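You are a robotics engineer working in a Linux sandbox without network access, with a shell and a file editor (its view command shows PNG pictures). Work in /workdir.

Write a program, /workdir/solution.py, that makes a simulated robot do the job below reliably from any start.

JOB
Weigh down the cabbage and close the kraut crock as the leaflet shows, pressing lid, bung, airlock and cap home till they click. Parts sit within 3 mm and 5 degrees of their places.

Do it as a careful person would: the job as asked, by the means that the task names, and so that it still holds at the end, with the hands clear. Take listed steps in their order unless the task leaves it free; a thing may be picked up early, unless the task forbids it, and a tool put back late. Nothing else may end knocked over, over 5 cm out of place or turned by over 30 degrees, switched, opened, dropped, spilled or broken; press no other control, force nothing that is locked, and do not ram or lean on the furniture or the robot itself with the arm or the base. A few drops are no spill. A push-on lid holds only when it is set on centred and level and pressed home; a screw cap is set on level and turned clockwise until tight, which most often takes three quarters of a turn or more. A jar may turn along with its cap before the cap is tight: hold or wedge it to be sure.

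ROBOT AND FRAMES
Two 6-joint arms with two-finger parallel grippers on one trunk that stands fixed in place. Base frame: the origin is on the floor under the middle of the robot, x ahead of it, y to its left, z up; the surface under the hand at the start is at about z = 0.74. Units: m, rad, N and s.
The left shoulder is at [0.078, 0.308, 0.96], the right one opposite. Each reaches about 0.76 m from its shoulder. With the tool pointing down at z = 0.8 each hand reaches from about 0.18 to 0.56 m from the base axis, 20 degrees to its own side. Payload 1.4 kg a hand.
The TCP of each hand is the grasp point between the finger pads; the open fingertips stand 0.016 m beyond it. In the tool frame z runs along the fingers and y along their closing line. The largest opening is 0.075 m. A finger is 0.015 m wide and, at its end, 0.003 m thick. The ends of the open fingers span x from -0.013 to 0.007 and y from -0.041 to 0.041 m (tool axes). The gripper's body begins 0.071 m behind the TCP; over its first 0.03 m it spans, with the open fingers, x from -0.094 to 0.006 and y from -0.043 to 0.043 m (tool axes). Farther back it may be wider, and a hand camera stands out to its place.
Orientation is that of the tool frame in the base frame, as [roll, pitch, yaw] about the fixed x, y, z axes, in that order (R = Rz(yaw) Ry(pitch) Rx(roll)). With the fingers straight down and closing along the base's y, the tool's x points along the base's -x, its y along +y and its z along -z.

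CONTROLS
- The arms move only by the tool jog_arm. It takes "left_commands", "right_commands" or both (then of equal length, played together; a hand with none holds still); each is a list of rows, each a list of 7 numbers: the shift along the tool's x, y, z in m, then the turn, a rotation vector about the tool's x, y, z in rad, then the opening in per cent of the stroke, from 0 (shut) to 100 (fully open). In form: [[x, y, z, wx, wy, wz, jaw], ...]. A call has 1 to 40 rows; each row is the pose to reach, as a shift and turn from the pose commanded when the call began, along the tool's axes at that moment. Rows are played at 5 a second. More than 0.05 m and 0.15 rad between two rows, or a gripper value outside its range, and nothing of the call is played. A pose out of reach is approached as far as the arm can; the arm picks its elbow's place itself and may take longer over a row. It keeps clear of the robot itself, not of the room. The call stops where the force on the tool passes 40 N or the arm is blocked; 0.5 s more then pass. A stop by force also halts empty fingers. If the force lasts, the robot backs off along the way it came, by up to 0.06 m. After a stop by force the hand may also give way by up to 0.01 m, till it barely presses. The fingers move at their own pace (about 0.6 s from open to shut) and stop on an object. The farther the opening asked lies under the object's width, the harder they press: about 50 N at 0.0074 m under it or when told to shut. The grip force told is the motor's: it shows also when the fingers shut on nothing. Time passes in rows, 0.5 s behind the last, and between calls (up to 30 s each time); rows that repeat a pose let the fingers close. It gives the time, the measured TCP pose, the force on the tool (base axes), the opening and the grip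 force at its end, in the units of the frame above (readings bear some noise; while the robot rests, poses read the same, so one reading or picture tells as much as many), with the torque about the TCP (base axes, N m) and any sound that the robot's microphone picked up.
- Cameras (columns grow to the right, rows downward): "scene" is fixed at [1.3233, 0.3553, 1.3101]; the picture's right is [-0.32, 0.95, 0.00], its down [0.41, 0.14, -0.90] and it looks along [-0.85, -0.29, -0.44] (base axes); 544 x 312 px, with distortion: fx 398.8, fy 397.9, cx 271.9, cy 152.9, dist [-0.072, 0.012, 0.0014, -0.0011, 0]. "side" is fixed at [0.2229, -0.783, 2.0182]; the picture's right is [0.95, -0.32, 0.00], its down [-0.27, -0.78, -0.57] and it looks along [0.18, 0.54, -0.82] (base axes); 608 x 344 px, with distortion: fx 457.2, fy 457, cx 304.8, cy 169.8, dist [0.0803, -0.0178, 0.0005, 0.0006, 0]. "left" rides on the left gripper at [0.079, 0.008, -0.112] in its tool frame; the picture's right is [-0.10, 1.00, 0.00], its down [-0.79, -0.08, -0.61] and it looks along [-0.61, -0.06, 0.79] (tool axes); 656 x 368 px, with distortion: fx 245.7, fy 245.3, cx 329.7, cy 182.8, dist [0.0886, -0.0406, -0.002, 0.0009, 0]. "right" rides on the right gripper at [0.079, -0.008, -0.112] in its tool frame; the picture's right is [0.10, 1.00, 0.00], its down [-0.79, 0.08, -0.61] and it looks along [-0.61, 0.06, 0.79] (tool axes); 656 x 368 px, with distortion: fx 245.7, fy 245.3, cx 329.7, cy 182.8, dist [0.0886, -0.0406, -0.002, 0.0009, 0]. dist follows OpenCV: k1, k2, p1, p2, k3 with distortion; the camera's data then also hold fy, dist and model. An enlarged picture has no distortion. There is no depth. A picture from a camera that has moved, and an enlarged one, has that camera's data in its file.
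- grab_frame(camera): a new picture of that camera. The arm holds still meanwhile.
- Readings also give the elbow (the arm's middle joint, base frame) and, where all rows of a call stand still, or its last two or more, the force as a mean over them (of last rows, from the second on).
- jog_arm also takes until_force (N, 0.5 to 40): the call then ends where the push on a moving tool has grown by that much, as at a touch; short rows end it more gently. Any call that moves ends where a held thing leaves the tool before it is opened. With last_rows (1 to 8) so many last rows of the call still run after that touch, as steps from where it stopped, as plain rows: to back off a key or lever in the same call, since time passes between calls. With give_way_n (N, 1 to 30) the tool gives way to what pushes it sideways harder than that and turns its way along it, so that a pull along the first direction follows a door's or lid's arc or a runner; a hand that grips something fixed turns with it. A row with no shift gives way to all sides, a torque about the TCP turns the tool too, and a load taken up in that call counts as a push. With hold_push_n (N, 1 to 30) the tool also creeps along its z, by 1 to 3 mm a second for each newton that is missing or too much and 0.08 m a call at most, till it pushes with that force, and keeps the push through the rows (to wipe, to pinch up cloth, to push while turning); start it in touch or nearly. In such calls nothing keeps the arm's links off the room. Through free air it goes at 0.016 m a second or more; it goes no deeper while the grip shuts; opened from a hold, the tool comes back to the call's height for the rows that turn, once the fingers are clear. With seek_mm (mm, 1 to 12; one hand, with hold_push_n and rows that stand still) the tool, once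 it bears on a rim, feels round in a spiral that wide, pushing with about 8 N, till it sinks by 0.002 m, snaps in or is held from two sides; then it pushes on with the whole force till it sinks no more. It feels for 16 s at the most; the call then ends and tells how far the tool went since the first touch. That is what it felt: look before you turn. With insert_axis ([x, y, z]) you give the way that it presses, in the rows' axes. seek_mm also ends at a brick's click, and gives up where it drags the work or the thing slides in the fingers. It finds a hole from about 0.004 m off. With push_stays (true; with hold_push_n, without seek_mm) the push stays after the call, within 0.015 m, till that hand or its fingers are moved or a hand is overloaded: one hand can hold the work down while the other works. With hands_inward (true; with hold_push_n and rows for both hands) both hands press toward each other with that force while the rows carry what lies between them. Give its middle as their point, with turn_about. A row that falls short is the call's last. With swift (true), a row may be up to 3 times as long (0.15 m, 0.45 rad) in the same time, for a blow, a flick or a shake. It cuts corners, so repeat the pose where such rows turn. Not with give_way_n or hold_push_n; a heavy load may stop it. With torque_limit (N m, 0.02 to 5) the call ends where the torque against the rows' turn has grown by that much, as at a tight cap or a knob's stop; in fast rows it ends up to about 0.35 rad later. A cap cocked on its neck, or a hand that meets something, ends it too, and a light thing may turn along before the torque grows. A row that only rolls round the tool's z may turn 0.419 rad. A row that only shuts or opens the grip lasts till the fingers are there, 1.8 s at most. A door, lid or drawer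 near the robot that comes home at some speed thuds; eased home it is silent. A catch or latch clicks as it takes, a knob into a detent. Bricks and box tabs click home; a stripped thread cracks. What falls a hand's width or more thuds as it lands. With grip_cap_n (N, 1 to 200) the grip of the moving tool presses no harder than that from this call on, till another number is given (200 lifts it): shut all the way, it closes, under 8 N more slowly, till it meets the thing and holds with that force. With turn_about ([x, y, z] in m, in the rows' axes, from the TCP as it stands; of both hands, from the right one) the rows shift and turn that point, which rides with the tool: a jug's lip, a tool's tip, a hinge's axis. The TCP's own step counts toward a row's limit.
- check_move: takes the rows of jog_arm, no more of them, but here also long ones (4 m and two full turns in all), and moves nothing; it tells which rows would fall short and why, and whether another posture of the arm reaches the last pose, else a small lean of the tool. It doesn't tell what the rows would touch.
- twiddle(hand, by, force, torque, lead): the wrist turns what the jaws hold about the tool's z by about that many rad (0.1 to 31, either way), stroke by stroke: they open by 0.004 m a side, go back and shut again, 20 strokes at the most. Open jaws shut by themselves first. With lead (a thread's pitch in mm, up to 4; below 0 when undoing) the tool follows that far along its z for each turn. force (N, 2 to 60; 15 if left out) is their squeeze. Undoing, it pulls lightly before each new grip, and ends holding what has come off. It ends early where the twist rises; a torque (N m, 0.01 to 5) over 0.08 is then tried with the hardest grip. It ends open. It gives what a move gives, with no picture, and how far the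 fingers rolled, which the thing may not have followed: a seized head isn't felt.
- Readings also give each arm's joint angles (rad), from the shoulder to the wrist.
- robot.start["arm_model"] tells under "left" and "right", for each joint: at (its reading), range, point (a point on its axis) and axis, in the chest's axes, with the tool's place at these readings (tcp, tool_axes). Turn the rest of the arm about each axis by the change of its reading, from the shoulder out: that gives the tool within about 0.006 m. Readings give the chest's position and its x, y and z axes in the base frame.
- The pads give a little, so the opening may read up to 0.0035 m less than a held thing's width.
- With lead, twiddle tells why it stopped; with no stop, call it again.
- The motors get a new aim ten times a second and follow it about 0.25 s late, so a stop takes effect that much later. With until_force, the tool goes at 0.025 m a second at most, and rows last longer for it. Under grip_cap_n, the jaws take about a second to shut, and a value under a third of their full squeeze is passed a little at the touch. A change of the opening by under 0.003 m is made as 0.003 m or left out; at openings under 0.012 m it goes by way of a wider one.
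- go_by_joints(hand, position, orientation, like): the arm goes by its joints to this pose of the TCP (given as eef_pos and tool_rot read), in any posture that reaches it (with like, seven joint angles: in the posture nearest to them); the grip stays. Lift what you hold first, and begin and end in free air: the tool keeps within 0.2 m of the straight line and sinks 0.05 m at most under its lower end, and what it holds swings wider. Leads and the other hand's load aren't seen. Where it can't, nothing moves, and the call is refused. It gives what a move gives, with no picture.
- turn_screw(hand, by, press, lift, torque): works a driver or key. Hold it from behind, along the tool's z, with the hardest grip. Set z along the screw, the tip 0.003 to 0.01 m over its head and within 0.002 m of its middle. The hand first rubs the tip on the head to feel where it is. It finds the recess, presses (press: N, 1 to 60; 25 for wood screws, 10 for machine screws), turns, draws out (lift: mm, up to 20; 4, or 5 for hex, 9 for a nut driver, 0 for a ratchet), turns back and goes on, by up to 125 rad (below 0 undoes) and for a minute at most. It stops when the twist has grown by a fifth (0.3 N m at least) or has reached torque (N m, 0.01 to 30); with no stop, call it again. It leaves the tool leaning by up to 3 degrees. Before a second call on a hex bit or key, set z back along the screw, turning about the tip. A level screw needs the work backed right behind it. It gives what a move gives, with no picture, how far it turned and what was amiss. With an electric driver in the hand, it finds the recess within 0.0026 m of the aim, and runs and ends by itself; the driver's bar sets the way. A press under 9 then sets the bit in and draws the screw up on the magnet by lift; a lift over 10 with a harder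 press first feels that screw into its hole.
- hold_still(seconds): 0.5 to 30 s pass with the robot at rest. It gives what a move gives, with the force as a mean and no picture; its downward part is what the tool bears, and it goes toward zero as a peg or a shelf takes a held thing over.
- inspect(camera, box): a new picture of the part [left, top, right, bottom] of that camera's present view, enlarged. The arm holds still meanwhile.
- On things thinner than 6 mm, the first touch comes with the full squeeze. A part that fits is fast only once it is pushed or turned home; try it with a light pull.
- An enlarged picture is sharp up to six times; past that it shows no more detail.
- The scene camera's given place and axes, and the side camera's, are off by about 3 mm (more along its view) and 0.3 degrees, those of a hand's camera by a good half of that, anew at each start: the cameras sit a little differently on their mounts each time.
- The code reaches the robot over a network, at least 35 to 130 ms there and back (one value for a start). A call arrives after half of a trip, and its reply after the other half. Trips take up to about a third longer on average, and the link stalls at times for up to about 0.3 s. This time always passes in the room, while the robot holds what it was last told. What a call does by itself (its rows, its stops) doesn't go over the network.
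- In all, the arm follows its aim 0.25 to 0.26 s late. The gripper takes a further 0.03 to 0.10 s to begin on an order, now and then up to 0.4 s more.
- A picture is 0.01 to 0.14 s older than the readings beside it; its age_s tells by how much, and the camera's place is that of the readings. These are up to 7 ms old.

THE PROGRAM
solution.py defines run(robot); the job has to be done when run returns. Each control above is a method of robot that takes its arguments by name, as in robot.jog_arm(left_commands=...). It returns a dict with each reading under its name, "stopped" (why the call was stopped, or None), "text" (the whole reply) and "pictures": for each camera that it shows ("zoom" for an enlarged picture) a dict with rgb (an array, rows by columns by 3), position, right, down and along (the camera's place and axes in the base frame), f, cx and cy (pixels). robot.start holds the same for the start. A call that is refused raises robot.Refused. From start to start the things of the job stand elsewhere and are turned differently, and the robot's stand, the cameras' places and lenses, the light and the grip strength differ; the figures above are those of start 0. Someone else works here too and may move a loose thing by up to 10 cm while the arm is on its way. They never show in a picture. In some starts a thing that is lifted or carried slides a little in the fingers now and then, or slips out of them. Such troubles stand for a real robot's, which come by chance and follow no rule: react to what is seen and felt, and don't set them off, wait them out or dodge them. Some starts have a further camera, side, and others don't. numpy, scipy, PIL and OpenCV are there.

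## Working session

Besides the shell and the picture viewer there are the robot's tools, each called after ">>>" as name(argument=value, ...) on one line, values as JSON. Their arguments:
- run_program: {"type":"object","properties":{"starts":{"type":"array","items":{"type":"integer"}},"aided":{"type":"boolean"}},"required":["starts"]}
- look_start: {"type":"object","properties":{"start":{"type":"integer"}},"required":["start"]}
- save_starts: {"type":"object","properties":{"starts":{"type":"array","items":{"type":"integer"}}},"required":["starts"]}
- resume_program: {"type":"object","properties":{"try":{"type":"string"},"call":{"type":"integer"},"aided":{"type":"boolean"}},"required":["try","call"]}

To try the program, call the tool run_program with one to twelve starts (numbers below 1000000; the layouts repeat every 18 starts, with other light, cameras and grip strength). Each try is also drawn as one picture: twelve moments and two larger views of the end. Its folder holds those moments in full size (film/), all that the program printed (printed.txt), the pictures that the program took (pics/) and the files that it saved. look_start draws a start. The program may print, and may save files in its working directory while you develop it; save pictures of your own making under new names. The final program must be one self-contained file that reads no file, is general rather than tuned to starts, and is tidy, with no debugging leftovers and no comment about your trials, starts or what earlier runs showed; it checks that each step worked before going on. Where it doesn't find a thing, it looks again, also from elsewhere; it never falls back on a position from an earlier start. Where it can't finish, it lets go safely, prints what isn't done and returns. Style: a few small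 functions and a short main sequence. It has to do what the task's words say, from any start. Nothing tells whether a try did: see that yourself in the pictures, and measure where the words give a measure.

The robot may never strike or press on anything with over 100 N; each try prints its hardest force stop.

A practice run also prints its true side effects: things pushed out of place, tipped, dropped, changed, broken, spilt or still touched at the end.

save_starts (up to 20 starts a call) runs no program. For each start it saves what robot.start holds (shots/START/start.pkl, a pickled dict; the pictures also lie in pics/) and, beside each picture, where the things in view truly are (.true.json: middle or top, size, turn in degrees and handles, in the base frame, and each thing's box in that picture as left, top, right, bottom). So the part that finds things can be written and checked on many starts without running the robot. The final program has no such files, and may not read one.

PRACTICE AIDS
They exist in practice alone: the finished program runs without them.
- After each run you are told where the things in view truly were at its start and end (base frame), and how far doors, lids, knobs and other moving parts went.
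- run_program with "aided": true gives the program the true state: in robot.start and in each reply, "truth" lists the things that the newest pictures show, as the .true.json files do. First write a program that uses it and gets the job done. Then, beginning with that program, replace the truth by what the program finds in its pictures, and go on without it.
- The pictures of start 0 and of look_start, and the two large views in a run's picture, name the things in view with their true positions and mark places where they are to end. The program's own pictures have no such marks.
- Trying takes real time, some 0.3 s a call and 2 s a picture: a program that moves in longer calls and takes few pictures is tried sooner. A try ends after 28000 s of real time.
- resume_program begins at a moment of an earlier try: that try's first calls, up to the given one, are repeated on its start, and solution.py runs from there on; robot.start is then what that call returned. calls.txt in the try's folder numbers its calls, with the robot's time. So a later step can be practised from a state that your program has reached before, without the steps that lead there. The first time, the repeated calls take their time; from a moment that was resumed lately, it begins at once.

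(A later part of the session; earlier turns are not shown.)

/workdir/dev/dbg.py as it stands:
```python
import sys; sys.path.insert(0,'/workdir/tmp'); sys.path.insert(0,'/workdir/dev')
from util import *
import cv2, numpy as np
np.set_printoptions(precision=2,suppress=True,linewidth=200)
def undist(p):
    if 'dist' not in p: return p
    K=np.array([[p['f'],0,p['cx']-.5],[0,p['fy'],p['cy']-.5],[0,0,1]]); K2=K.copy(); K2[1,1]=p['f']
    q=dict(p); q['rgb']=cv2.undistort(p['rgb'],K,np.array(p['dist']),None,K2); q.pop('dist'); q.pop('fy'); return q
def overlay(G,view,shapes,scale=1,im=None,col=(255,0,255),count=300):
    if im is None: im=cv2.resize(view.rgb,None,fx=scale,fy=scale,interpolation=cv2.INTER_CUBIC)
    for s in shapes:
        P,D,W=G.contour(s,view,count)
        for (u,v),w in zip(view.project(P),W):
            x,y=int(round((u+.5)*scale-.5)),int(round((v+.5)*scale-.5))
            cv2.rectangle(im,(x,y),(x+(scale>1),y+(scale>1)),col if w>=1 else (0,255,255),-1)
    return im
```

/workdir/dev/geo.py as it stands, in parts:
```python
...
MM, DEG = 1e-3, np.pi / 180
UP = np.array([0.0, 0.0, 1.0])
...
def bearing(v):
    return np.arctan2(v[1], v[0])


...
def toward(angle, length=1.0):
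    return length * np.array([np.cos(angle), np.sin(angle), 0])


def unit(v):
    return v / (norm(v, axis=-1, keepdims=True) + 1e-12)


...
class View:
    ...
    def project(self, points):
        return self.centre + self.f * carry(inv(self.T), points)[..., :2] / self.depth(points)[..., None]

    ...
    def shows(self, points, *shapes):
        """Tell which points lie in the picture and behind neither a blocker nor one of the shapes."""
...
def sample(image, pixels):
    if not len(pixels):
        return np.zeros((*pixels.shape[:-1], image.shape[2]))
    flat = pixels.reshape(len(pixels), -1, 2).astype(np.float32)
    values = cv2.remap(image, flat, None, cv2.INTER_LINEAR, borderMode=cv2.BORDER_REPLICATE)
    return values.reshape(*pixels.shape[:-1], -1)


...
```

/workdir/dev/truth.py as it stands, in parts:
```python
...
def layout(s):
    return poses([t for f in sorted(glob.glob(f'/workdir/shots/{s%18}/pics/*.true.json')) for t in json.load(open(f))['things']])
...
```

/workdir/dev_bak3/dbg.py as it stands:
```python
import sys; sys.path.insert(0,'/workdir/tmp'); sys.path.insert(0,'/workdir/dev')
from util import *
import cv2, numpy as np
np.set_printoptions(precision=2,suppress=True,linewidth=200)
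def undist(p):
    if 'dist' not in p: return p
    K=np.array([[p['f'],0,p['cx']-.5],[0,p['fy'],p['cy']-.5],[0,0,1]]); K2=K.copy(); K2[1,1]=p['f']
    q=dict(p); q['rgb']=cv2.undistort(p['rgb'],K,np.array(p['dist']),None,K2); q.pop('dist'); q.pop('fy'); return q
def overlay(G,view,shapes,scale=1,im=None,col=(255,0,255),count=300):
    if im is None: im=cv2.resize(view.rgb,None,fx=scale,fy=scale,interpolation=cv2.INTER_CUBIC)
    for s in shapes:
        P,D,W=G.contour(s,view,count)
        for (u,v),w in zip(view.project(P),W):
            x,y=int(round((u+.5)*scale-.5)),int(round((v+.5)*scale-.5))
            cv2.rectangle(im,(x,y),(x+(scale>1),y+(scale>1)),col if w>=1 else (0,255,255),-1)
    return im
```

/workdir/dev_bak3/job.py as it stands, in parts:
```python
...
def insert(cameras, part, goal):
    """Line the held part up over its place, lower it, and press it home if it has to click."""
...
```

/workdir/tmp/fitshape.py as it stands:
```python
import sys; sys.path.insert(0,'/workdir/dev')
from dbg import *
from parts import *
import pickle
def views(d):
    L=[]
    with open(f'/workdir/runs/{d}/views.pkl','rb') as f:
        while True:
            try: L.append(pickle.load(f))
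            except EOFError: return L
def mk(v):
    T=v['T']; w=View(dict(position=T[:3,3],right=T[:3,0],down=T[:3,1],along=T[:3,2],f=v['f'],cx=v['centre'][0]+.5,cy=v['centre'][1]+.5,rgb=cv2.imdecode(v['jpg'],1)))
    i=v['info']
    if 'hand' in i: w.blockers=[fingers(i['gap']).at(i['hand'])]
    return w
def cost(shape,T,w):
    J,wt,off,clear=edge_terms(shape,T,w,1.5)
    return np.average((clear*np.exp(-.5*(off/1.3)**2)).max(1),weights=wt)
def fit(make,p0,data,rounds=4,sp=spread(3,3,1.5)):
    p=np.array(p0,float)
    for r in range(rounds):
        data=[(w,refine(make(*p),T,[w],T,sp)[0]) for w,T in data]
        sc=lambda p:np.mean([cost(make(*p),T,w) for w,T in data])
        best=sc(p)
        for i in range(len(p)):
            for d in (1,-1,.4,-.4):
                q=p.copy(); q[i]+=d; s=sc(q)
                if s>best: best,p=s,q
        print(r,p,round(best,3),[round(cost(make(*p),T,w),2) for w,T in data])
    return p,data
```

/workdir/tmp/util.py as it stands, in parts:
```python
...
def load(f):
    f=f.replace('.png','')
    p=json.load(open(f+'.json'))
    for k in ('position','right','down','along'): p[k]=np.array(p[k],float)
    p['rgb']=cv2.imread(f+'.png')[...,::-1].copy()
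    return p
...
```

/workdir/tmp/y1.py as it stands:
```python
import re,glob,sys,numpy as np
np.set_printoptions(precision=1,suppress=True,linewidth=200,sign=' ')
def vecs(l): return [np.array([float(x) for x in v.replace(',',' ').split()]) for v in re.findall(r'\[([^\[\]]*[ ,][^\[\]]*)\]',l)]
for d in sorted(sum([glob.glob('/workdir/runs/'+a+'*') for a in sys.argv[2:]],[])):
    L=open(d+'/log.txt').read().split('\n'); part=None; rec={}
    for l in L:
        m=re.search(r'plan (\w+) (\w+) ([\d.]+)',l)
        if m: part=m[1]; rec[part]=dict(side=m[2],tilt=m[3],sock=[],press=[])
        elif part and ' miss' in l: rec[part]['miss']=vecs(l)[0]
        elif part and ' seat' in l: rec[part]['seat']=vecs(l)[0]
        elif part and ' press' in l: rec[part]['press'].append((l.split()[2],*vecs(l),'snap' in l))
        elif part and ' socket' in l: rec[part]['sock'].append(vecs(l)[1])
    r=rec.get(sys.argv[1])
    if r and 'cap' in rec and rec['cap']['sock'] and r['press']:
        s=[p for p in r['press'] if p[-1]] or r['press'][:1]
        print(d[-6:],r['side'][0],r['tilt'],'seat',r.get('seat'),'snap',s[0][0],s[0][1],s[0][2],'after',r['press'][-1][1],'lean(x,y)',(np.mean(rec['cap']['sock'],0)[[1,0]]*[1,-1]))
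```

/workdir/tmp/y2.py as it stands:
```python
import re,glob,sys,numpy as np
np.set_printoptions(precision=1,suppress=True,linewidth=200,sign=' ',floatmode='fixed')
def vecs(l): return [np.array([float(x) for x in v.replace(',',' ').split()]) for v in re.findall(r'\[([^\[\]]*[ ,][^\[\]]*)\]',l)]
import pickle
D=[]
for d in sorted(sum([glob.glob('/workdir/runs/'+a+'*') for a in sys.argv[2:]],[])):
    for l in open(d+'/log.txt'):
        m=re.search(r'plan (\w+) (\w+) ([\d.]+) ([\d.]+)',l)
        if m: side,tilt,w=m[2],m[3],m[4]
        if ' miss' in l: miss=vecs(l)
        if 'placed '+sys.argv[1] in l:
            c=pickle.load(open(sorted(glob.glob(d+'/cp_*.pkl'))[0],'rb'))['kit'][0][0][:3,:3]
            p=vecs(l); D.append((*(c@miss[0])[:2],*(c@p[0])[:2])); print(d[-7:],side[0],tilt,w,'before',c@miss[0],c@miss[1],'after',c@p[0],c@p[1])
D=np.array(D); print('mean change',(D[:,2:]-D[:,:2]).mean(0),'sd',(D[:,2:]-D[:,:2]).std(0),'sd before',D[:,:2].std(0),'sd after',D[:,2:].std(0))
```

```bash
cd /workdir; for p in lid bung cup cap; do echo $p; python3 tmp/y1.py $p 027; done; python3 tmp/y2.py plate 027;  python3 tmp/y2.py stone 027; grep -h label runs/027*/log.txt | tr '\n' ' '; grep -B2 -A1 TROUBLE runs/027_start57/log.txt | cut -c1-140; grep "survey" runs/027_start57/log.txt | cut -c1-120
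```

```text
lid
tart55 r 45.0 seat [ 0.5  0.3  1.4] snap 14 [-2.2 -2.  17.3] [-3.4 -1.7 -6.4] after [-2.5 -1.8 -2.2] lean(x,y) [ 0.2  0.1]
tart57 r 45.0 seat [ 0.   1.4  1.6] snap 11 [-4.9 -3.1 14.9] [-2.1 -1.  -5. ] after [-0.6 -0.4  1.4] lean(x,y) [ 0.2 -0.2]
tart59 r 40.0 seat [ 0.3 -0.7  1.2] snap 14 [-1.8  0.  18.4] [-3.1 -1.9 -7.5] after [ 0.2  2.2 -7.8] lean(x,y) [ 0.6 -0. ]
tart65 r 55.0 seat [ 1.3 -0.4  4.8] snap 14 [-4.  -0.7 17.4] [-2.8 -2.7 -8.6] after [-3.6 -0.2 -2.5] lean(x,y) [ 0.4  0.8]
tart76 r 45.0 seat [ 0.9  1.2  3.2] snap 14 [-0.5 -1.3 16.7] [-3.2 -2.  -6.9] after [-3.  -2.2 -6. ] lean(x,y) [ 0.6 -0. ]
tart79 l 40.0 seat [ 0.8  0.9  1.4] snap 11 [-0.9 -2.5 15. ] [-3.1  0.1 -4.6] after [ 1.6 -1.2  0.3] lean(x,y) [ 0.1  0. ]
bung
tart55 r 40.0 seat [-1.   1.9  5.1] snap 11 [-2.9 -1.3 17.5] [-2.4 -0.3 -5.5] after [-3.5 -1.9 -1.5] lean(x,y) [ 0.2  0.1]
tart57 r 50.0 seat [ 0.5  0.   8. ] snap 11 [-3.6 -3.1 17.6] [-2.2 -2.2 -6. ] after [-3.1 -1.5  0. ] lean(x,y) [ 0.2 -0.2]
tart59 r 45.0 seat [ 0.5  0.8  7.6] snap 11 [-1.7 -0.3 15.4] [-3.2 -0.5 -6.1] after [-0.3  0.  -1.8] lean(x,y) [ 0.6 -0. ]
tart65 l 55.0 seat [ 0.3 -0.6  6.6] snap 11 [-3.6  1.2 17. ] [-3.6  0.2 -7. ] after [-4.5  0.9  0.1] lean(x,y) [ 0.4  0.8]
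tart76 r 50.0 seat [-0.1  1.   5.1] snap 11 [-2.5 -1.3 17.7] [-2.5 -1.9 -6.5] after [-1.   0.1 -1.6] lean(x,y) [ 0.6 -0. ]
tart79 l 40.0 seat [ 0.4  0.5  3.3] snap 8 [-1.8 -1.1 13.1] [-1.8  0.9 -2.3] after [-1.5 -0.4 -0.9] lean(x,y) [ 0.1  0. ]
cup
tart55 r 40.0 seat [ 0.9 -0.8  1.7] snap 14 [-1.5 -1.3 19.9] [-2.8 -2.9 -6.7] after [-3.  -1.4 -2.6] lean(x,y) [ 0.2  0.1]
tart57 r 55.0 seat [ 4.7  3.2  9.9] snap 23 [  4.9   2.6  23.6] [ -5.6  -2.8 -19.1] after [ 1.2  0.7  1. ] lean(x,y) [ 0.2 -0.2]
tart59 r 45.0 seat [ 1.  -0.7  1.1] snap 14 [  1.1   2.2  16.8] [-2.9 -2.3 -8.2] after [ 0.4  1.1 -1.2] lean(x,y) [ 0.6 -0. ]
tart65 r 60.0 seat [ 2.8  2.3  7.7] snap 17 [-1.8 -1.6 20.6] [ -3.8  -1.4 -14.2] after [-1.6 -2.3 -0.7] lean(x,y) [ 0.4  0.8]
tart76 r 55.0 seat [ 0.3  0.8  1.1] snap 11 [-4.  -2.  17.3] [-2.  -1.9 -6.7] after [-3.7 -2.  -0.7] lean(x,y) [ 0.6 -0. ]
tart79 l 40.0 seat [-0.1  0.7  0.7] snap 11 [-2.7 -2.  15.9] [-3.2  0.8 -6.3] after [-4.2 -1.5  2.7] lean(x,y) [ 0.1  0. ]
cap
tart55 r 45.0 seat [ 0.1  0.5  1. ] snap 8 [-0.9  1.9 12. ] [-1.5 -0.4 -3.8] after [ 0.9 -0.2  2.1] lean(x,y) [ 0.2  0.1]
tart57 r 50.0 seat [ 0.2  0.4  1.2] snap 11 [-3.2 -2.3 15. ] [-2.2 -0.8 -6.1] after [-3.  -1.2 -0.5] lean(x,y) [ 0.2 -0.2]
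tart59 r 50.0 seat [-0.1  0.   0.9] snap 14 [-0.7 -0.1 17.9] [-3.8 -1.9 -9.8] after [-1.9 -0.9  0. ] lean(x,y) [ 0.6 -0. ]
tart65 l 50.0 seat [ 0.1 -0.1  1.2] snap 11 [-1.9  0.9 13.6] [-2.5 -0.3 -6.2] after [ 1.6 -0.3  1.2] lean(x,y) [ 0.4  0.8]
tart76 r 50.0 seat [-0.4  1.6  1.2] snap 11 [-1.9 -1.2 17.2] [-2.5 -0.9 -6.4] after [-0.1 -0.1  2.7] lean(x,y) [ 0.6 -0. ]
tart79 l 40.0 seat [ 1.  -0.2  1.4] snap 8 [-1.3 -0.9 12.4] [-1.5  0.1 -2.1] after [-0.1 -0.4 -0.4] lean(x,y) [ 0.1  0. ]
start55 l 45.0 0.016 before [ 0.4  1.1 -2.0] [ 0.0  0.1  0.0] after [-1.0 -0.6 -0.8] [-0.1 -0.3 -0.2]
start57 l 45.0 0.016 before [ 0.3  0.5  1.1] [ 0.2 -0.1  0.1] after [ 0.4  0.8  0.5] [-0.3  0.1  0.1]
start59 l 45.0 0.016 before [-0.9 -0.1  0.0] [-0.1 -0.2 -0.2] after [-0.6 -0.4  0.3] [ 0.0  0.0 -0.2]
start65 l 45.0 0.016 before [-0.5 -0.4 -1.4] [ 0.0  0.0  0.1] after [-0.3 -1.4  0.5] [ 0.2 -0.1  0.0]
start76 l 45.0 0.016 before [-0.3 -0.2 -0.9] [-0.2 -0.1  0.2] after [-0.0  0.6  0.2] [-0.1 -0.2  0.2]
start79 l 0.000 0.016 before [ 0.7  0.1  0.6] [-0.3  0.2  0.5] after [-0.4  0.3  0.7] [ 0.6  1.5  0.4]
mean change [-0.3 -0.3] sd [ 0.7  0.8] sd before [ 0.6  0.5] sd after [ 0.4  0.8]
start55 l 35.0 0.012 before [-0.2  0.3 -0.8] [ 0.1  0.1  0.2] after [-0.6  0.6 -0.8] [-0.6  0.3  0.1]
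start55 r 30.0 0.012 before [ 0.3  0.2 -0.3] [ 0.1 -0.1  0.2] after [ 0.7 -0.1 -1.1] [-0.6 -0.3  0.2]
start57 l 45.0 0.012 before [-0.4  0.4 -1.2] [-0.1  0.3 -0.4] after [-1.4  0.4  0.1] [-0.2  0.9 -0.8]
start57 l 45.0 0.040 before [-0.3  0.2  1.1] [-0.1  0.0  0.1] after [-1.4  1.5 -0.9] [-0.4 -1.3 -0.2]
start59 l 40.0 0.012 before [ 0.5  0.2  0.1] [ 0.3 -0.3  0.0] after [ 1.6  0.6 -1.1] [ 0.7 -0.3 -0.7]
start59 r 35.0 0.012 before [ 0.3 -0.6 -0.1] [-0.0 -0.2  0.0] after [-0.4 -0.4 -0.9] [ 0.4  0.4  0.2]
start65 l 45.0 0.012 before [-0.4 -0.7  0.1] [ 0.1 -0.1  0.0] after [-0.7 -0.4 -0.7] [-0.7  0.6  0.4]
start65 l 35.0 0.012 before [ 0.7 -0.1 -0.3] [-0.4  0.0 -0.5] after [-0.2  0.2 -0.5] [-0.8  0.2 -0.2]
start76 l 30.0 0.040 before [ 0.1  0.2  0.0] [-0.1 -0.2  0.2] after [-0.8 -0.1 -0.2] [-0.5  0.7 -0.6]
start76 l 50.0 0.040 before [ 0.3  0.3  1.0] [-0.1  0.2  0.1] after [ 0.7  0.3 -1.2] [ 0.2 -0.5  0.5]
start79 l 5.0 0.012 before [-0.2  0.3 -1.0] [ 0.1 -0.1  0.2] after [-0.1  0.3 -1.0] [-1.2 -0.0  0.2]
start79 l 5.0 0.040 before [-0.8 -0.0  0.4] [ 0.4  0.1 -0.3] after [-0.6 -1.2 -0.1] [-1.6 -0.5 -0.4]
mean change [-0.3  0.1] sd [ 0.7  0.6] sd before [ 0.4  0.3] sd after [ 0.9  0.6]
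[35] label 358 27.6 [35] label 398 16.6 [35] label 180 31.6 [35] label 323 27.2 [35] label 413 4.6 [31] label 361 31.7 [48]  settle 2 [-0.4 -0.2 -1.1]
[49] grip plate 15.1 41.8 [ 0.1 -0.1 -0.7]
[50] TROUBLE the left arm stopped in row 5 (left hand): the held thing left the tool; the commanded pose is now the measured one
[50] checkpoint recovering
--
[105]  settle 0 [ 0.6 -0.4  0.6]
[106] grip stone 11.5 39.1 [0.2 0.5 0.2]
[107] TROUBLE the left arm stopped in row 5 (left hand): the held thing left the tool; the commanded pose is now the measured one
[107] checkpoint recovering
[39] survey [668.9 263.8 743.1] [517.1 208.8 741.3] [519.  320.  740.6] [ 667.6 -260.6  742.7] [ 537.3 -214.9  743.7] [ 
[39] checkpoint surveyed
[62] survey [666.8 264.3 742.7] [517.1 209.6 740.9] [518.4 320.5 740.5] [ 666.8 -260.2  743.1] [ 537.3 -214.6  743.6] [ 
[118] survey [511.7 214.3 741.5] [516.2 318.9 742.5] [ 666.2 -260.6  743.2] [ 536.1 -215.   744.5] [ 529.2 -284.3  742.7
```

View /workdir/runs/027_start65/film.png

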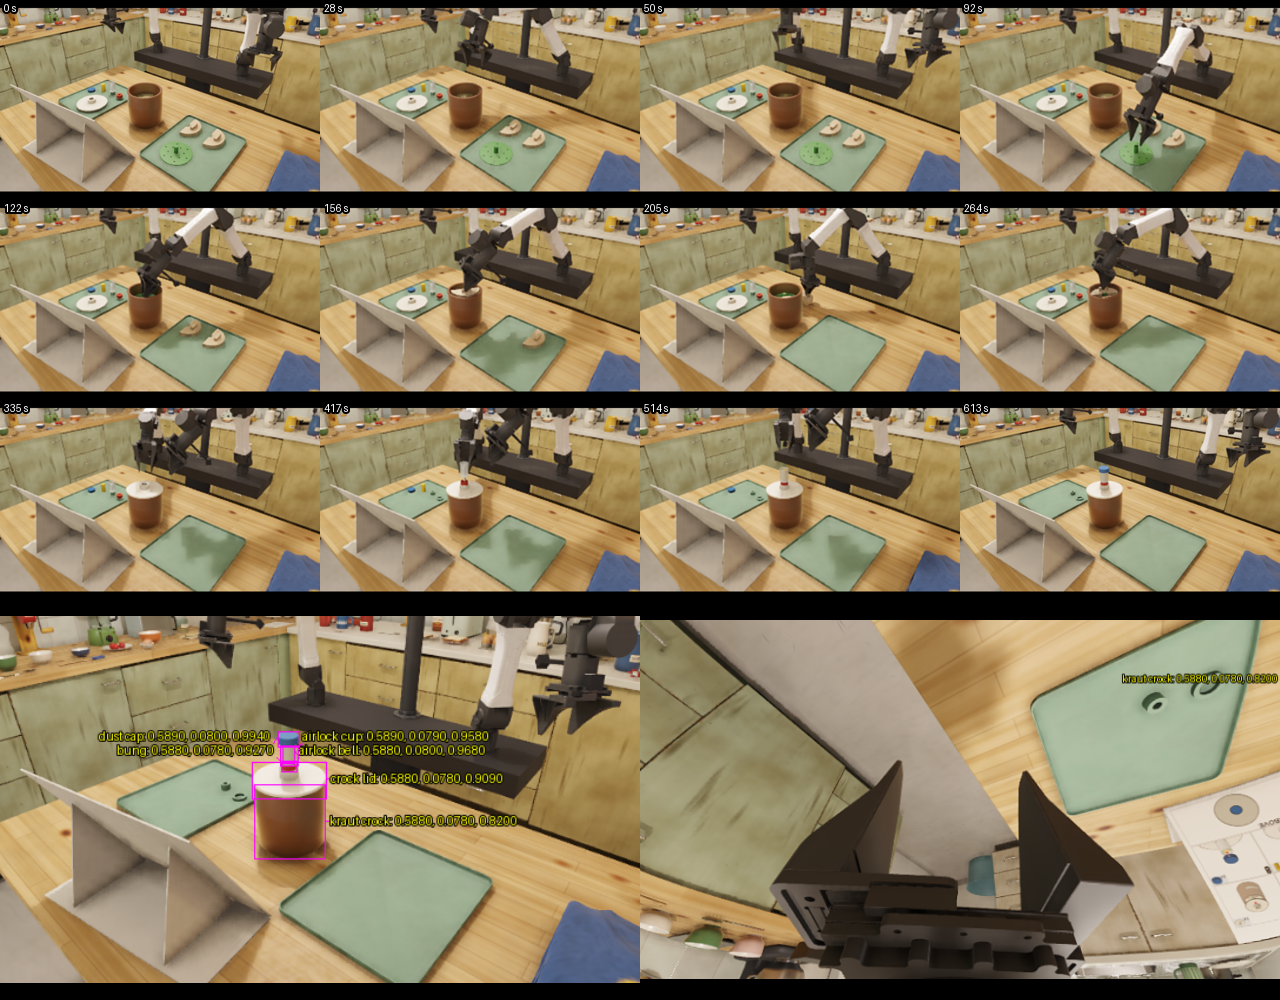

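```bash
cd /workdir && cat > tmp/y3.py <<'EOF'
import sys; sys.path.insert(0,'/workdir/tmp')
from fitshape import *
import glob,truth
rows_=[]; out=[]
for d in sorted(glob.glob('/workdir/runs/02[5-9]*/label.pkl')):
    s=int(d.split('start')[1].split('/')[0]); true=bearing(truth.layout(s)['crock'][:3,0])/DEG-90
    C,V=pickle.load(open(d,'rb')); views_=[mk(v) for v in V]
    angles=(true+np.arange(-180,180))*DEG
    outward=np.array([toward(a) for a in angles]); wall=C[:3,3]+0.076*outward
    paleness,weight=np.zeros(360),np.full(360,1e-6)
    for view in views_:
        rows=wall+np.array([56,58,77,79,40,45,90,95])[:,None,None]*MM*UP
        green=np.log(sample(view.smooth,view.project(rows))[...,1])
        facing=np.sum(outward*unit(view.T[:3,3]-rows[2]),1)
        seen=view.shows(rows[[0,-1]]).all(0)*np.clip(facing-.1,0,1)**2
        paleness+=seen*np.clip((green[:4].mean(0)-green[4:].mean(0))/.4,0,1); weight+=seen
    ev=(paleness-.5*weight)/(weight+.02)
    p=paleness/weight
    lo=np.argmax(np.cumsum(ev[180:120:-1]*1.0)); hi=np.argmax(np.cumsum(ev[180:240]))
    out.append(ev)
    print(s,round((true+180)%360-180),'edges',-lo-.5,hi+.5,'w',weight[[145,215]].round(2),'est',[int(np.argmax(sum(np.roll(ev,k) for k in range(-h,h+1))))-180 for h in (32,33,34,35)])
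EOF
python3 tmp/y3.py
```

```text
41 90 edges -35.5 34.5 w [0.49 2.16] est [0, -1, -1, -1]
44 162 edges -33.5 34.5 w [2.18 1.42] est [-1, 0, 0, 0]
45 133 edges -34.5 33.5 w [1.11 1.41] est [-2, -1, 0, 0]
56 -3 edges -33.5 0.5 w [0.09 0.03] est [-1, 0, 1, 1]
58 -39 edges -34.5 36.5 w [0.97 0.21] est [3, 2, 1, 1]
46 -33 edges -34.5 34.5 w [1.36 0.25] est [1, 0, 0, 0]
47 -128 edges -33.5 34.5 w [2.11 1.08] est [0, 1, 1, 0]
48 158 edges -34.5 33.5 w [1.5  1.46] est [-2, -1, -1, -1]
49 106 edges -34.5 33.5 w [1.09 1.52] est [-1, 0, 0, -1]
51 -33 edges -33.5 0.5 w [0.42 0.  ] est [-1, 0, 1, 2]
52 167 edges -34.5 34.5 w [1.47 1.67] est [1, 0, 0, 0]
53 13 edges -34.5 32.5 w [0.54 0.08] est [-2, -1, 0, 1]
54 135 edges -34.5 34.5 w [1.3  1.59] est [-1, 0, 0, 0]
60 171 edges -34.5 33.5 w [1.45 1.57] est [0, 0, 0, -1]
61 -90 edges -33.5 35.5 w [2.79 1.75] est [1, 1, 1, 1]
68 -46 edges -33.5 0.5 w [0.68 0.16] est [-1, 0, 1, 2]
55 -91 edges -34.5 33.5 w [2.03 0.46] est [-1, -1, -1, -1]
57 -53 edges -34.5 32.5 w [0.97 0.04] est [-2, -1, 0, 1]
59 90 edges -34.5 34.5 w [0.33 1.46] est [-1, 0, 0, 0]
65 -128 edges -33.5 35.5 w [2.25 1.11] est [0, 1, 1, 1]
76 -39 edges -33.5 0.5 w [0.53 0.  ] est [-1, 0, 1, 2]
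79 -90 edges -33.5 35.5 w [2.82 1.8 ] est [1, 1, 1, 1]
```

```bash
cd /workdir && ls . dev tmp | head -150 && cat build.py && wc -l dev/*.py
```

```text
.:
build.py
dev
dev_bak3
pics
runs
shots
solution.py
start0
tmp

dev:
__pycache__
arm.py
calib.py
dbg.py
devlog.py
find.py
geo.py
head.txt
job.py
kin.py
parts.py
plan.py
truth.py

tmp:
__pycache__
brief.py
f1.py
f2.py
f3.py
fitshape.py
m.png
m2.png
mont.py
mv.py
o0.png
o1.png
o2.png
o3.png
o4.png
o5.png
o6.png
o7.png
scenes0.png
scenes1.png
sides.png
t1.py
t2.py
t3.py
t4.py
t5.py
t6.py
t7.py
t8.py
true6.pkl
u1.py
u2.py
u3.py
u4.py
u5.py
util.py
w1.py
x1.py
x2.py
x3.py
y1.py
y2.py
y3.py
"""python3 build.py dev|final|resume RUN CALL : joins dev/*.py into solution.py"""
import re, sys, ast
mode = sys.argv[1]
text = open('/workdir/dev/head.txt').read()
for name in 'geo parts find kin arm calib plan job'.split():
    s = open(f'/workdir/dev/{name}.py').read()
    s = re.sub(r'^from (geo|parts|find|kin|arm|calib|plan) import \*\n', '', s, flags=re.M)
    text += ('' if name == 'geo' else '\n\n') + s.lstrip('\n')
if mode == 'final':
    drop = set()
    for node in ast.walk(ast.parse(text)):
        if isinstance(node, ast.Expr) and isinstance(node.value, ast.Call) and getattr(node.value.func, 'id', '') in ('log', 'show', 'checkpoint', 'watch'):
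            drop |= set(range(node.lineno, node.end_lineno + 1))
    text = ''.join(l for i, l in enumerate(text.splitlines(True), 1) if i not in drop and '#dev' not in l)
    ast.parse(text)
    assert not re.search(r'(?<![\w.])(log|show|checkpoint|watch)\(', text.replace('log(red', '').replace('log(blue', ''))
else:
    text += '''

import sys, types, builtins, traceback
sys.path.insert(0, '/workdir/dev')
import devlog
builtins.GEO = types.SimpleNamespace(contour=contour)
job_run = run
def run(robot):
    robot = devlog.Counted(robot)
'''
    if mode == 'dev':
        text += '    job_run(robot)\n'
    else:
        d, call = sys.argv[2], sys.argv[3]
        text += f'''    import truth
    kit = make_kit()
    arms = devlog.restore(robot, kit, Arm, '/workdir/runs/{d}/cp_{call}.pkl', truth.start({int(d.split('start')[1])}))
    kit[0].fitted = True
    try:
        {sys.argv[4] if sys.argv[4:] else 'pass'}
        for part in kit[1:]:
            if not part.fitted: install(arms, part)
    except Trouble as e: print('stopped', e)
    for arm in arms: withdraw(arm)
'''
open('/workdir/solution.py', 'w').write(text)
print(len(text.splitlines()), 'lines')
  169 dev/arm.py
  162 dev/calib.py
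   16 dev/dbg.py
   48 dev/devlog.py
   41 dev/find.py
  288 dev/geo.py
  297 dev/job.py
   52 dev/kin.py
   76 dev/parts.py
   65 dev/plan.py
   17 dev/truth.py
 1231 total
```

```bash
cd /workdir && cat dev/head.txt dev/geo.py dev/parts.py dev/find.py
```

```text
"""Weigh down the cabbage and close the kraut crock.

In the leaflet's order: plate, two stones, lid, bung, airlock cup, bell, cap. Each part is found by
laying a model of its edges on the pictures, lined up with its place by the hands' cameras, and
lowered. Lid, bung, cup and cap are pressed till they click.
"""
from copy import copy
from dataclasses import dataclass, replace
from functools import lru_cache
from itertools import product

import cv2
import numpy as np
from numpy.linalg import inv, norm
from scipy.optimize import least_squares
from scipy.spatial.transform import Rotation

MM, DEG = 1e-3, np.pi / 180
UP = np.array([0.0, 0.0, 1.0])
TABLE, TRAY = 0.74, 0.744


# ---------------------------------------------------------------- poses

def pose(position=(0, 0, 0), turn=np.eye(3)):
    """Make a 4x4 pose from a position and a rotation matrix or vector."""
    T = np.eye(4)
    T[:3, :3] = turn if np.ndim(turn) == 2 else Rotation.from_rotvec(turn).as_matrix()
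    T[:3, 3] = position
    return T


def spin(axis, angle, position=(0, 0, 0)):
    """Make a pose that is turned about the x, y or z axis (0, 1, 2)."""
    T = pose(position)
    i, j = (axis + 1) % 3, (axis + 2) % 3
    T[i, i] = T[j, j] = np.cos(angle)
    T[j, i], T[i, j] = np.sin(angle), -np.sin(angle)
    return T


def carry(T, points):
    return np.asarray(points) @ T[:3, :3].T + T[:3, 3]


def raised(T, height):
    return pose(height * UP) @ T


def between(A, B, step, turn):
    """Give poses from A to B, without A, that are at most a step (m) and a turn (rad) apart."""
    shift, axis = (B - A)[:3, 3], turn_of(inv(A) @ B)
    count = int(max(norm(shift) / step, norm(axis) / turn)) + 1
    return [pose(shift * k / count) @ A @ pose(turn=axis * k / count) for k in range(1, count + 1)]


def turn_of(T):
    return Rotation.from_matrix(T[:3, :3]).as_rotvec()


def bearing(v):
    return np.arctan2(v[1], v[0])


def lean(T):
    return np.arccos(min(T[2, 2], 1))


def upright(T):
    return spin(2, bearing(T[:3, 0]), T[:3, 3])


def apart(A, B):
    """The level distance between two poses."""
    return norm((A - B)[:2, 3])


def on_table(T):
    return T[2, 3] < TABLE + 0.05


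def toward(angle, length=1.0):
    return length * np.array([np.cos(angle), np.sin(angle), 0])


def unit(v):
    return v / (norm(v, axis=-1, keepdims=True) + 1e-12)


# ---------------------------------------------------------------- shapes

class Shape:
    """A solid as triangles, and as edges with the normals of the two faces that meet there."""

    def __init__(self, triangles, edges):
        self.triangles, self.edges = triangles, edges

    def __add__(self, other):
        return Shape(np.vstack([self.triangles, other.triangles]), np.vstack([self.edges, other.edges]))

    def at(self, T):
        ends, normals = self.edges[:, :2], self.edges[:, 2:]
        return Shape(carry(T, self.triangles), np.hstack([carry(T, ends), normals @ T[:3, :3].T]))


def loft(rings, clear=False):
    """Skin anticlockwise rings of points (mm), listed from the underside round to the top."""
    a = np.array(rings, float) * MM
    b = np.roll(a, -1, 1)
    normal = unit(np.cross(b[1:] - a[:-1], a[1:] - b[:-1]))
    triangles = np.vstack([np.stack([a[:-1], b[:-1], b[1:]], 2), np.stack([a[:-1], b[1:], a[1:]], 2)])
    edges = np.vstack([np.stack([a[1:-1], b[1:-1], normal[:-1], normal[1:]], 2),
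                       np.stack([a[:-1], a[1:], np.roll(normal, 1, 1), normal], 2)])
    return Shape(triangles.reshape(-1, 3, 3)[:0 if clear else None], edges.reshape(-1, 4, 3))


def arc(radius, first, last, count):
    angle = np.linspace(first, last, count) * DEG
    return radius * np.c_[np.cos(angle), np.sin(angle)]


def around(T, radius, low, high):
    """Points on an upright cylinder (mm) round a pose."""
    ring = arc(radius, 0, 315, 8)
    return carry(T, np.vstack([np.c_[ring, np.full(8, z)] for z in (low, high)]) * MM)


def box(x0, x1, y0, y1):
    return [(x0, y0), (x1, y0), (x1, y1), (x0, y1)]


def lathe(*profile, clear=False):
    """A round body from (radius, height) pairs in mm."""
    return loft([np.c_[arc(r, 0, 354, 60), np.full(60, z)] for r, z in profile], clear)


def prism(*levels):
    """A body with flat ends from (outline, height) pairs in mm."""
    rings = [np.c_[outline, np.full(len(outline), z)] for outline, z in levels]
    return loft([0 * rings[0] + rings[0].mean(0), *rings, 0 * rings[-1] + rings[-1].mean(0)])


def fingers(gap):
    """Both fingers in the tool's frame."""
    finger = prism((box(-59, 8, 2, 22), -57.6), (box(-33, 8, 0, 6), -14.6), (box(-5.5, 8, 0, 2.3), 13.4))
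    other = Shape(finger.triangles[:, ::-1] * [1, -1, 1], finger.edges * [1, -1, 1])
    return finger.at(pose((0, gap / 2, 0))) + other.at(pose((0, -gap / 2, 0)))


# ---------------------------------------------------------------- seeing

class View:
    """A picture with its camera's pose, and the things that are known to stand in the way."""

    def __init__(self, picture, blockers=()):
        axes = np.c_[picture['right'], picture['down'], picture['along']]
        self.T = pose(picture['position'], Rotation.from_matrix(axes).as_matrix())
        self.f, self.centre = picture['f'], np.array([picture['cx'], picture['cy']]) - 0.5
        self.rgb, self.size = picture['rgb'], np.array(picture['rgb'].shape[1::-1])
        self.blockers = list(blockers)
        self.smooth = cv2.GaussianBlur(self.rgb.astype(np.float32), (0, 0), 0.7) + 20
        tone = np.log(self.smooth)
        self.tint = tone[..., ::2] - tone[..., 1:2]
        dy, dx = np.gradient(tone, axis=(0, 1))
        tensor = np.dstack([(dx * dx - dy * dy).sum(2), (2 * dx * dy).sum(2), (dx * dx + dy * dy).sum(2)])
        tensor = cv2.GaussianBlur(tensor, (0, 0), 1.2)
        self.grain = cv2.GaussianBlur(tensor[..., :2] / (tensor[..., 2:] + 0.03 ** 2), (0, 0), 1)

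    def project(self, points):
        return self.centre + self.f * carry(inv(self.T), points)[..., :2] / self.depth(points)[..., None]

    def depth(self, points):
        return np.maximum((points - self.T[:3, 3]) @ self.T[:3, 2], MM)

    def normals(self, points, directions):
        return unit(self.project(points + 1e-4 * directions) - self.project(points))[:, ::-1] * [1, -1]

    def shows(self, points, *shapes):
        """Tell which points lie in the picture and behind neither a blocker nor one of the shapes."""
        pixels = self.project(points)
        seen = np.all((pixels > 2) & (pixels < self.size - 3), -1)
        for shape in (*shapes, *self.blockers):
            seen[seen] = ~hidden(points[seen], self.T[:3, 3], shape.triangles)
        return seen


def sample(image, pixels):
    if not len(pixels):
        return np.zeros((*pixels.shape[:-1], image.shape[2]))
    flat = pixels.reshape(len(pixels), -1, 2).astype(np.float32)
    values = cv2.remap(image, flat, None, cv2.INTER_LINEAR, borderMode=cv2.BORDER_REPLICATE)
    return values.reshape(*pixels.shape[:-1], -1)


def hidden(points, eye, triangles):
    """Tell which points lie behind one of the triangles."""
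    a, b, c = (triangles - eye).transpose(1, 0, 2)
    volume = np.sum(a * np.cross(c, b), 1)
    a, b, c, volume = (x[volume > 1e-13] for x in (a, b, c, volume))
    rays = points - eye - 0.7 * MM * unit(points - eye)
    u, v, w = rays @ np.cross(b, a).T, rays @ np.cross(c, b).T, rays @ np.cross(a, c).T
    return np.any((u >= 0) & (v >= 0) & (w >= 0) & (u + v + w > volume), 1)


def contour(shape, view, count=500):
    """Give points, their normals in the picture and weights along the shape's visible edges."""
    start, end, left, right = shape.edges.transpose(1, 0, 2)
    facing = [np.sum(n * (view.T[:3, 3] - start), 1) > 0 for n in (left, right)]
    outline = facing[0] != facing[1]
    keep = outline | (np.sum(left * right, 1) < 0.85) & (facing[0] | (len(shape.triangles) < len(start) / 2))
    start, step, weight = start[keep], (end - start)[keep], np.where(outline, 1.0, 0.5)[keep]
    ends = [np.clip(view.project(p), -50, view.size + 50) for p in (start, start + step)]
    marks = np.r_[0, np.cumsum(norm(ends[1] - ends[0], axis=1))]
    where = np.interp(np.arange(0.5, marks[-1], max(marks[-1] / count, 2)), marks, np.arange(len(marks)))
    i = where.astype(int)
    points = start[i] + (where - i)[:, None] * step[i]
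    seen = view.shows(points, shape)
    return points[seen], view.normals(points[seen], unit(step[i][seen])), weight[i][seen]


def agreement(view, pixels, normals, weights):
    """Score sets of pixels by how well the picture has edges there that run the right way."""
    doubled = np.c_[normals[:, 0] ** 2 - normals[:, 1] ** 2, 2 * normals[:, 0] * normals[:, 1]]
    inside = np.all((pixels > 0) & (pixels < view.size), -1)
    return (np.sum(sample(view.grain, pixels) * doubled, -1) * inside) @ weights / weights.sum()


def edges_near(view, pixels, normals, reach):
    """Give the offset (px) and the clearness (0 to 1) of the picture's edges along each normal."""
    across, along = np.arange(-reach - 2, reach + 3), np.array([-3, -1, 1, 3])
    colour = sample(view.smooth, pixels[:, None, None] + across[:, None, None] * normals[:, None, None]
                    + along[:, None] * normals[:, None, None, ::-1] * [1, -1])
    colour /= colour.mean((1, 2), keepdims=True)
    slope = norm((colour[:, 2:] - colour[:, :-2]).mean(2), axis=-1)
    strength = np.maximum(slope - norm(colour[:, 1:-1, 3] - colour[:, 1:-1, 0], axis=-1) / 3, 0)
    before, here, after = slope[:, :-2], slope[:, 1:-1], slope[:, 2:]
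    peak = (here > before) & (here >= after)
    offset = across[2:-2] + 0.5 * peak * (after - before) / np.maximum(2 * here - before - after, 1e-6)
    return offset, peak * strength[:, 1:-1] ** 2 / (strength[:, 1:-1] ** 2 + 0.05 ** 2)


def edge_terms(shape, T, view, width):
    """Give, for points on the shape's edges, how they move with its pose, and the picture's edges near them."""
    points, normals, weights = contour(shape.at(T), view)
    pixels = view.project(points)
    slope = np.c_[view.f * normals, -np.sum(normals * (pixels - view.centre), 1)] @ view.T[:3, :3].T
    J = np.c_[slope, np.cross(points - T[:3, 3], slope)] / view.depth(points)[:, None]
    return J, weights, *edges_near(view, pixels, normals, int(2.5 * width) + 2)


def refine(shape, T, views, guess, spread):
    """Move the pose till the shape's edges lie on those in the views. Give it, and the share of edges that match.

    The pose is drawn toward the guess by the spread: m along and rad about the base's axes."""
    quality = 0.0
    for width in (7, 5, 3.5, 2.5, 1.7, 1.2):
        J, weights, offset, clear = map(np.concatenate, zip(*[edge_terms(shape, T, view, width) for view in views]))
        if len(J) < 15:
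            return T, 0.0
        moved, step = np.r_[(T - guess)[:3, 3], turn_of(T @ inv(guess))], np.zeros(6)
        for _ in range(10):
            vote = clear * np.exp(-0.5 * ((offset - (J @ step)[:, None]) / width) ** 2)
            total = vote.sum(1) + 1e-9
            w = weights * total / (total + 0.3) / (8 * width ** 2)
            step = np.linalg.solve(J.T @ (w[:, None] * J) + np.diag(spread ** -2),
                                   J.T @ (w * (vote * offset).sum(1) / total) - moved / spread ** 2)
        T = pose(T[:3, 3] + step[:3], pose(turn=step[3:])[:3, :3] @ T[:3, :3])
        quality = np.average(vote.max(1), weights=weights)
    return T, quality


def spread(level, height, tilt, yaw=None):
    """How far a pose may lie from its guess, given in mm and degrees."""
    return np.array([level * MM, level * MM, height * MM, tilt * DEG, tilt * DEG, (yaw or tilt) * DEG])


def grid(reach, count):
    return np.dstack(np.meshgrid(*[np.linspace(-reach, reach, count)] * 2)).reshape(-1, 2)


def measure(shape, guess, view, spread, reach):
    """Slide the shape over the picture by up to reach (m) and refine the likeliest places. Give the best."""
    points, normals, weights = contour(shape.at(guess), view, 250)
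    if len(points) < 15:
        return guess, 0.0
    scale = view.f / np.median(view.depth(points))
    shifts = grid(reach, min(int(reach * scale / 1.5) + 2, 70))
    score = agreement(view, view.project(points) + scale * shifts[:, None], normals, weights)
    fits = []
    for _ in range(3):
        best = shifts[np.argmax(score)]
        fits.append(refine(shape, pose(view.T[:3, :2] @ best) @ guess, [view], guess, spread))
        score[norm(shifts - best, axis=1) * scale < 7] = -1
    return max(fits, key=lambda fit: fit[1])
from geo import *


# ---------------------------------------------------------------- the kit

@dataclass(eq=False)
class Part:
    """One part of the kit. Measures are in mm, from the middle of the part's foot."""
    name: str
    shape: Shape
    tint: tuple           # log(red / green) and log(blue / green)
    columns: list         # inner radius, outer radius and height of the room that it takes
    width: float = 0      # between the fingers
    tips: float = 0       # height of the fingertips when it is gripped
    mouth: float = 0      # height in the crock at which it starts to enter its place
    seat: float = 0       # height in the crock at which it is home
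    socket: Shape = None  # what it is lined up with, in the crock's frame
    clicks: bool = False
    handle: float = 0     # how far to the side of its middle it is gripped
    pose: object = None
    origin: object = None  # where it last stood on the table
    fitted: bool = False

    @property
    def radius(self):
        return self.columns[0][1]

    @property
    def top(self):
        return self.shape.edges[:, 0, 2].max() / MM

    @property
    def fall(self):
        """How far above its seat the fingers have to let go, if its place is too narrow for them."""
        return max(self.mouth + 3 - self.tips - self.seat, 0) if self.name == 'bell' else 0

    @property
    def solid(self):
        return self.shape.at(self.pose)


def make_kit():
    """The crock and its parts, in the leaflet's order."""
    half_moon = np.vstack([arc(61, 1.9, 178.1, 31), arc(12, 170.4, 9.6, 7)])
    stone = (prism((half_moon, 0), (half_moon, 18))
             + prism((box(-20, 20, 27.5, 39.5), 18), (box(-20, 20, 27.5, 39.5), 32), (box(-18, 18, 29.5, 37.5), 34)))
    crock = lathe((0, 0), (68, 0), (76, 12), (76, 158), (74, 160), (68, 160), (66, 158), (66, 105), (0, 105))
    plate = lathe((0, 0), (62, 0), (63, 1), (63, 3), (62, 4), (8, 4), (8, 34), (7, 36), (0, 36))
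    lid = lathe((0, 0), (65, 0), (65, 9), (78, 9), (78, 14), (76, 16), (21, 16), (21, 36), (12, 36), (12, 0))
    bung = lathe((0, 0), (10, 0), (11.5, 3), (11.5, 14), (16, 14), (16, 28), (6.2, 28), (6.2, 0))
    glass = lathe((0, 0), (3.9, 0), (5, 3), (5, 22), (18, 22), (18, 78), (16, 78), (16, 25), (5, 25), clear=True)
    cup = glass + lathe((0, 25), (5, 25), (5, 61), (4.2, 62), (0, 62))
    bell = lathe((0, 0), (11.5, 0), (11.5, 45), (10, 47), (0, 47))
    cap = lathe((0, 0), (21.5, 0), (21.5, 13.5), (20.3, 15.5), (0, 15.5))
    boss, hole = lid.at(pose(0.151 * UP)), bung.at(pose(0.173 * UP))
    airlock = hole + glass.at(pose(0.179 * UP))
    return [Part('crock', crock, (0.35, -0.42), [(66, 76, 160)], fitted=True),
            Part('plate', plate, (-0.33, -0.57), [(0, 63, 4), (0, 8, 36)], 16, 12, 160, 105, crock),
            Part('stone', stone, (0.11, -0.24), [(0, 61, 16)], 12, 22, 160, 109, crock, handle=33.5),
            Part('stone', stone, (0.11, -0.24), [(0, 61, 16)], 12, 22, 160, 109, crock, handle=33.5),
            Part('lid', lid, (0.02, -0.06), [(0, 78, 14), (0, 21, 36)], 42, 19, 160, 151, crock, clicks=True),
            Part('bung', bung, (0.6, -0.24), [(0, 16, 28)], 32, 17, 187, 173, boss, clicks=True),
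            Part('cup', cup, (0.0, -0.1), [(0, 18, 78)], 36, 34, 201, 179, hole, clicks=True),
            Part('bell', bell, (0.1, -0.9), [(0, 11.5, 47)], 23, 35, 257, 204, airlock),
            Part('cap', cap, (-0.37, 0.2), [(0, 21.5, 15.5)], 43, 4, 257, 246, airlock, clicks=True)]


def clearance(points, parts, floor=TRAY):
    """The distance from the points to the floor or to the nearest of the parts."""
    least = points[:, 2].min() - floor
    for part in parts:
        x, y, z = carry(inv(part.pose), points).T / MM
        radius = np.hypot(x, y)
        for inner, outer, top in part.columns:
            least = min(least, np.max([inner - radius, radius - outer, z - top], 0).min() * MM)
    return least
from parts import *


# ---------------------------------------------------------------- finding

def off_colour(part, T, view):
    """How far the colour that the view has at this pose lies from the part's."""
    solid = part.shape.at(T)
    a, b, c = solid.triangles.transpose(1, 0, 2)
    area = np.sum(np.cross(b - a, c - a) * (view.T[:3, 3] - a), 1).clip(0).cumsum()
    points = (a + b + c)[np.searchsorted(area, np.linspace(0.01, 0.99, 60) * area[-1])] / 3
    points = points[view.shows(points, solid)]
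    return norm(np.median(sample(view.tint, view.project(points)), 0) - part.tint) if len(points) else 1.0


def rating(part, T, quality, view):
    """How well a fit looks like the part, in outline and colour."""
    return quality - max(off_colour(part, T, view) - 0.25, 0)


def search(part, view, middle, reach):
    """Look for the part standing within reach (m) of the middle. Give rated poses, the best first."""
    tile, count = (0.12, 36) if part.radius > 50 else (0.06, 25)
    offsets = np.pad(grid(tile / 2, count), [(0, 0), (0, 1)])
    centres = middle + np.pad(grid(reach, round(2 * reach / tile) + 1), [(0, 0), (0, 1)])
    guesses = []
    for centre in centres:
        if view.shows(around(pose(centre), part.radius, 0, 30)).mean() > 0.3:
            for yaw in np.arange(0, 360, 15 if part.name == 'stone' else 360) * DEG:
                points, normals, weights = contour(part.shape.at(spin(2, yaw, centre)), view, 80)
                if len(points) >= 15:
                    score = agreement(view, view.project(points + offsets[:, None]), normals, weights)
                    guesses.append((score.max(), spin(2, yaw, centre + offsets[score.argmax()])))
    fits = []
    while guesses and len(fits) < 8:
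        _, guess = max(guesses, key=lambda entry: entry[0])
        guesses = [entry for entry in guesses if apart(entry[1], guess) > 0.01]
        T, quality = refine(part.shape, guess, [view], guess, spread(10, 3, 1, 10))
        in_view = view.shows(carry(T, part.shape.edges[:, 0])).mean()
        fits.append((T, rating(part, T, quality * min(in_view / 0.7, 1), view)))
    return sorted(fits, key=lambda fit: -fit[1])
```

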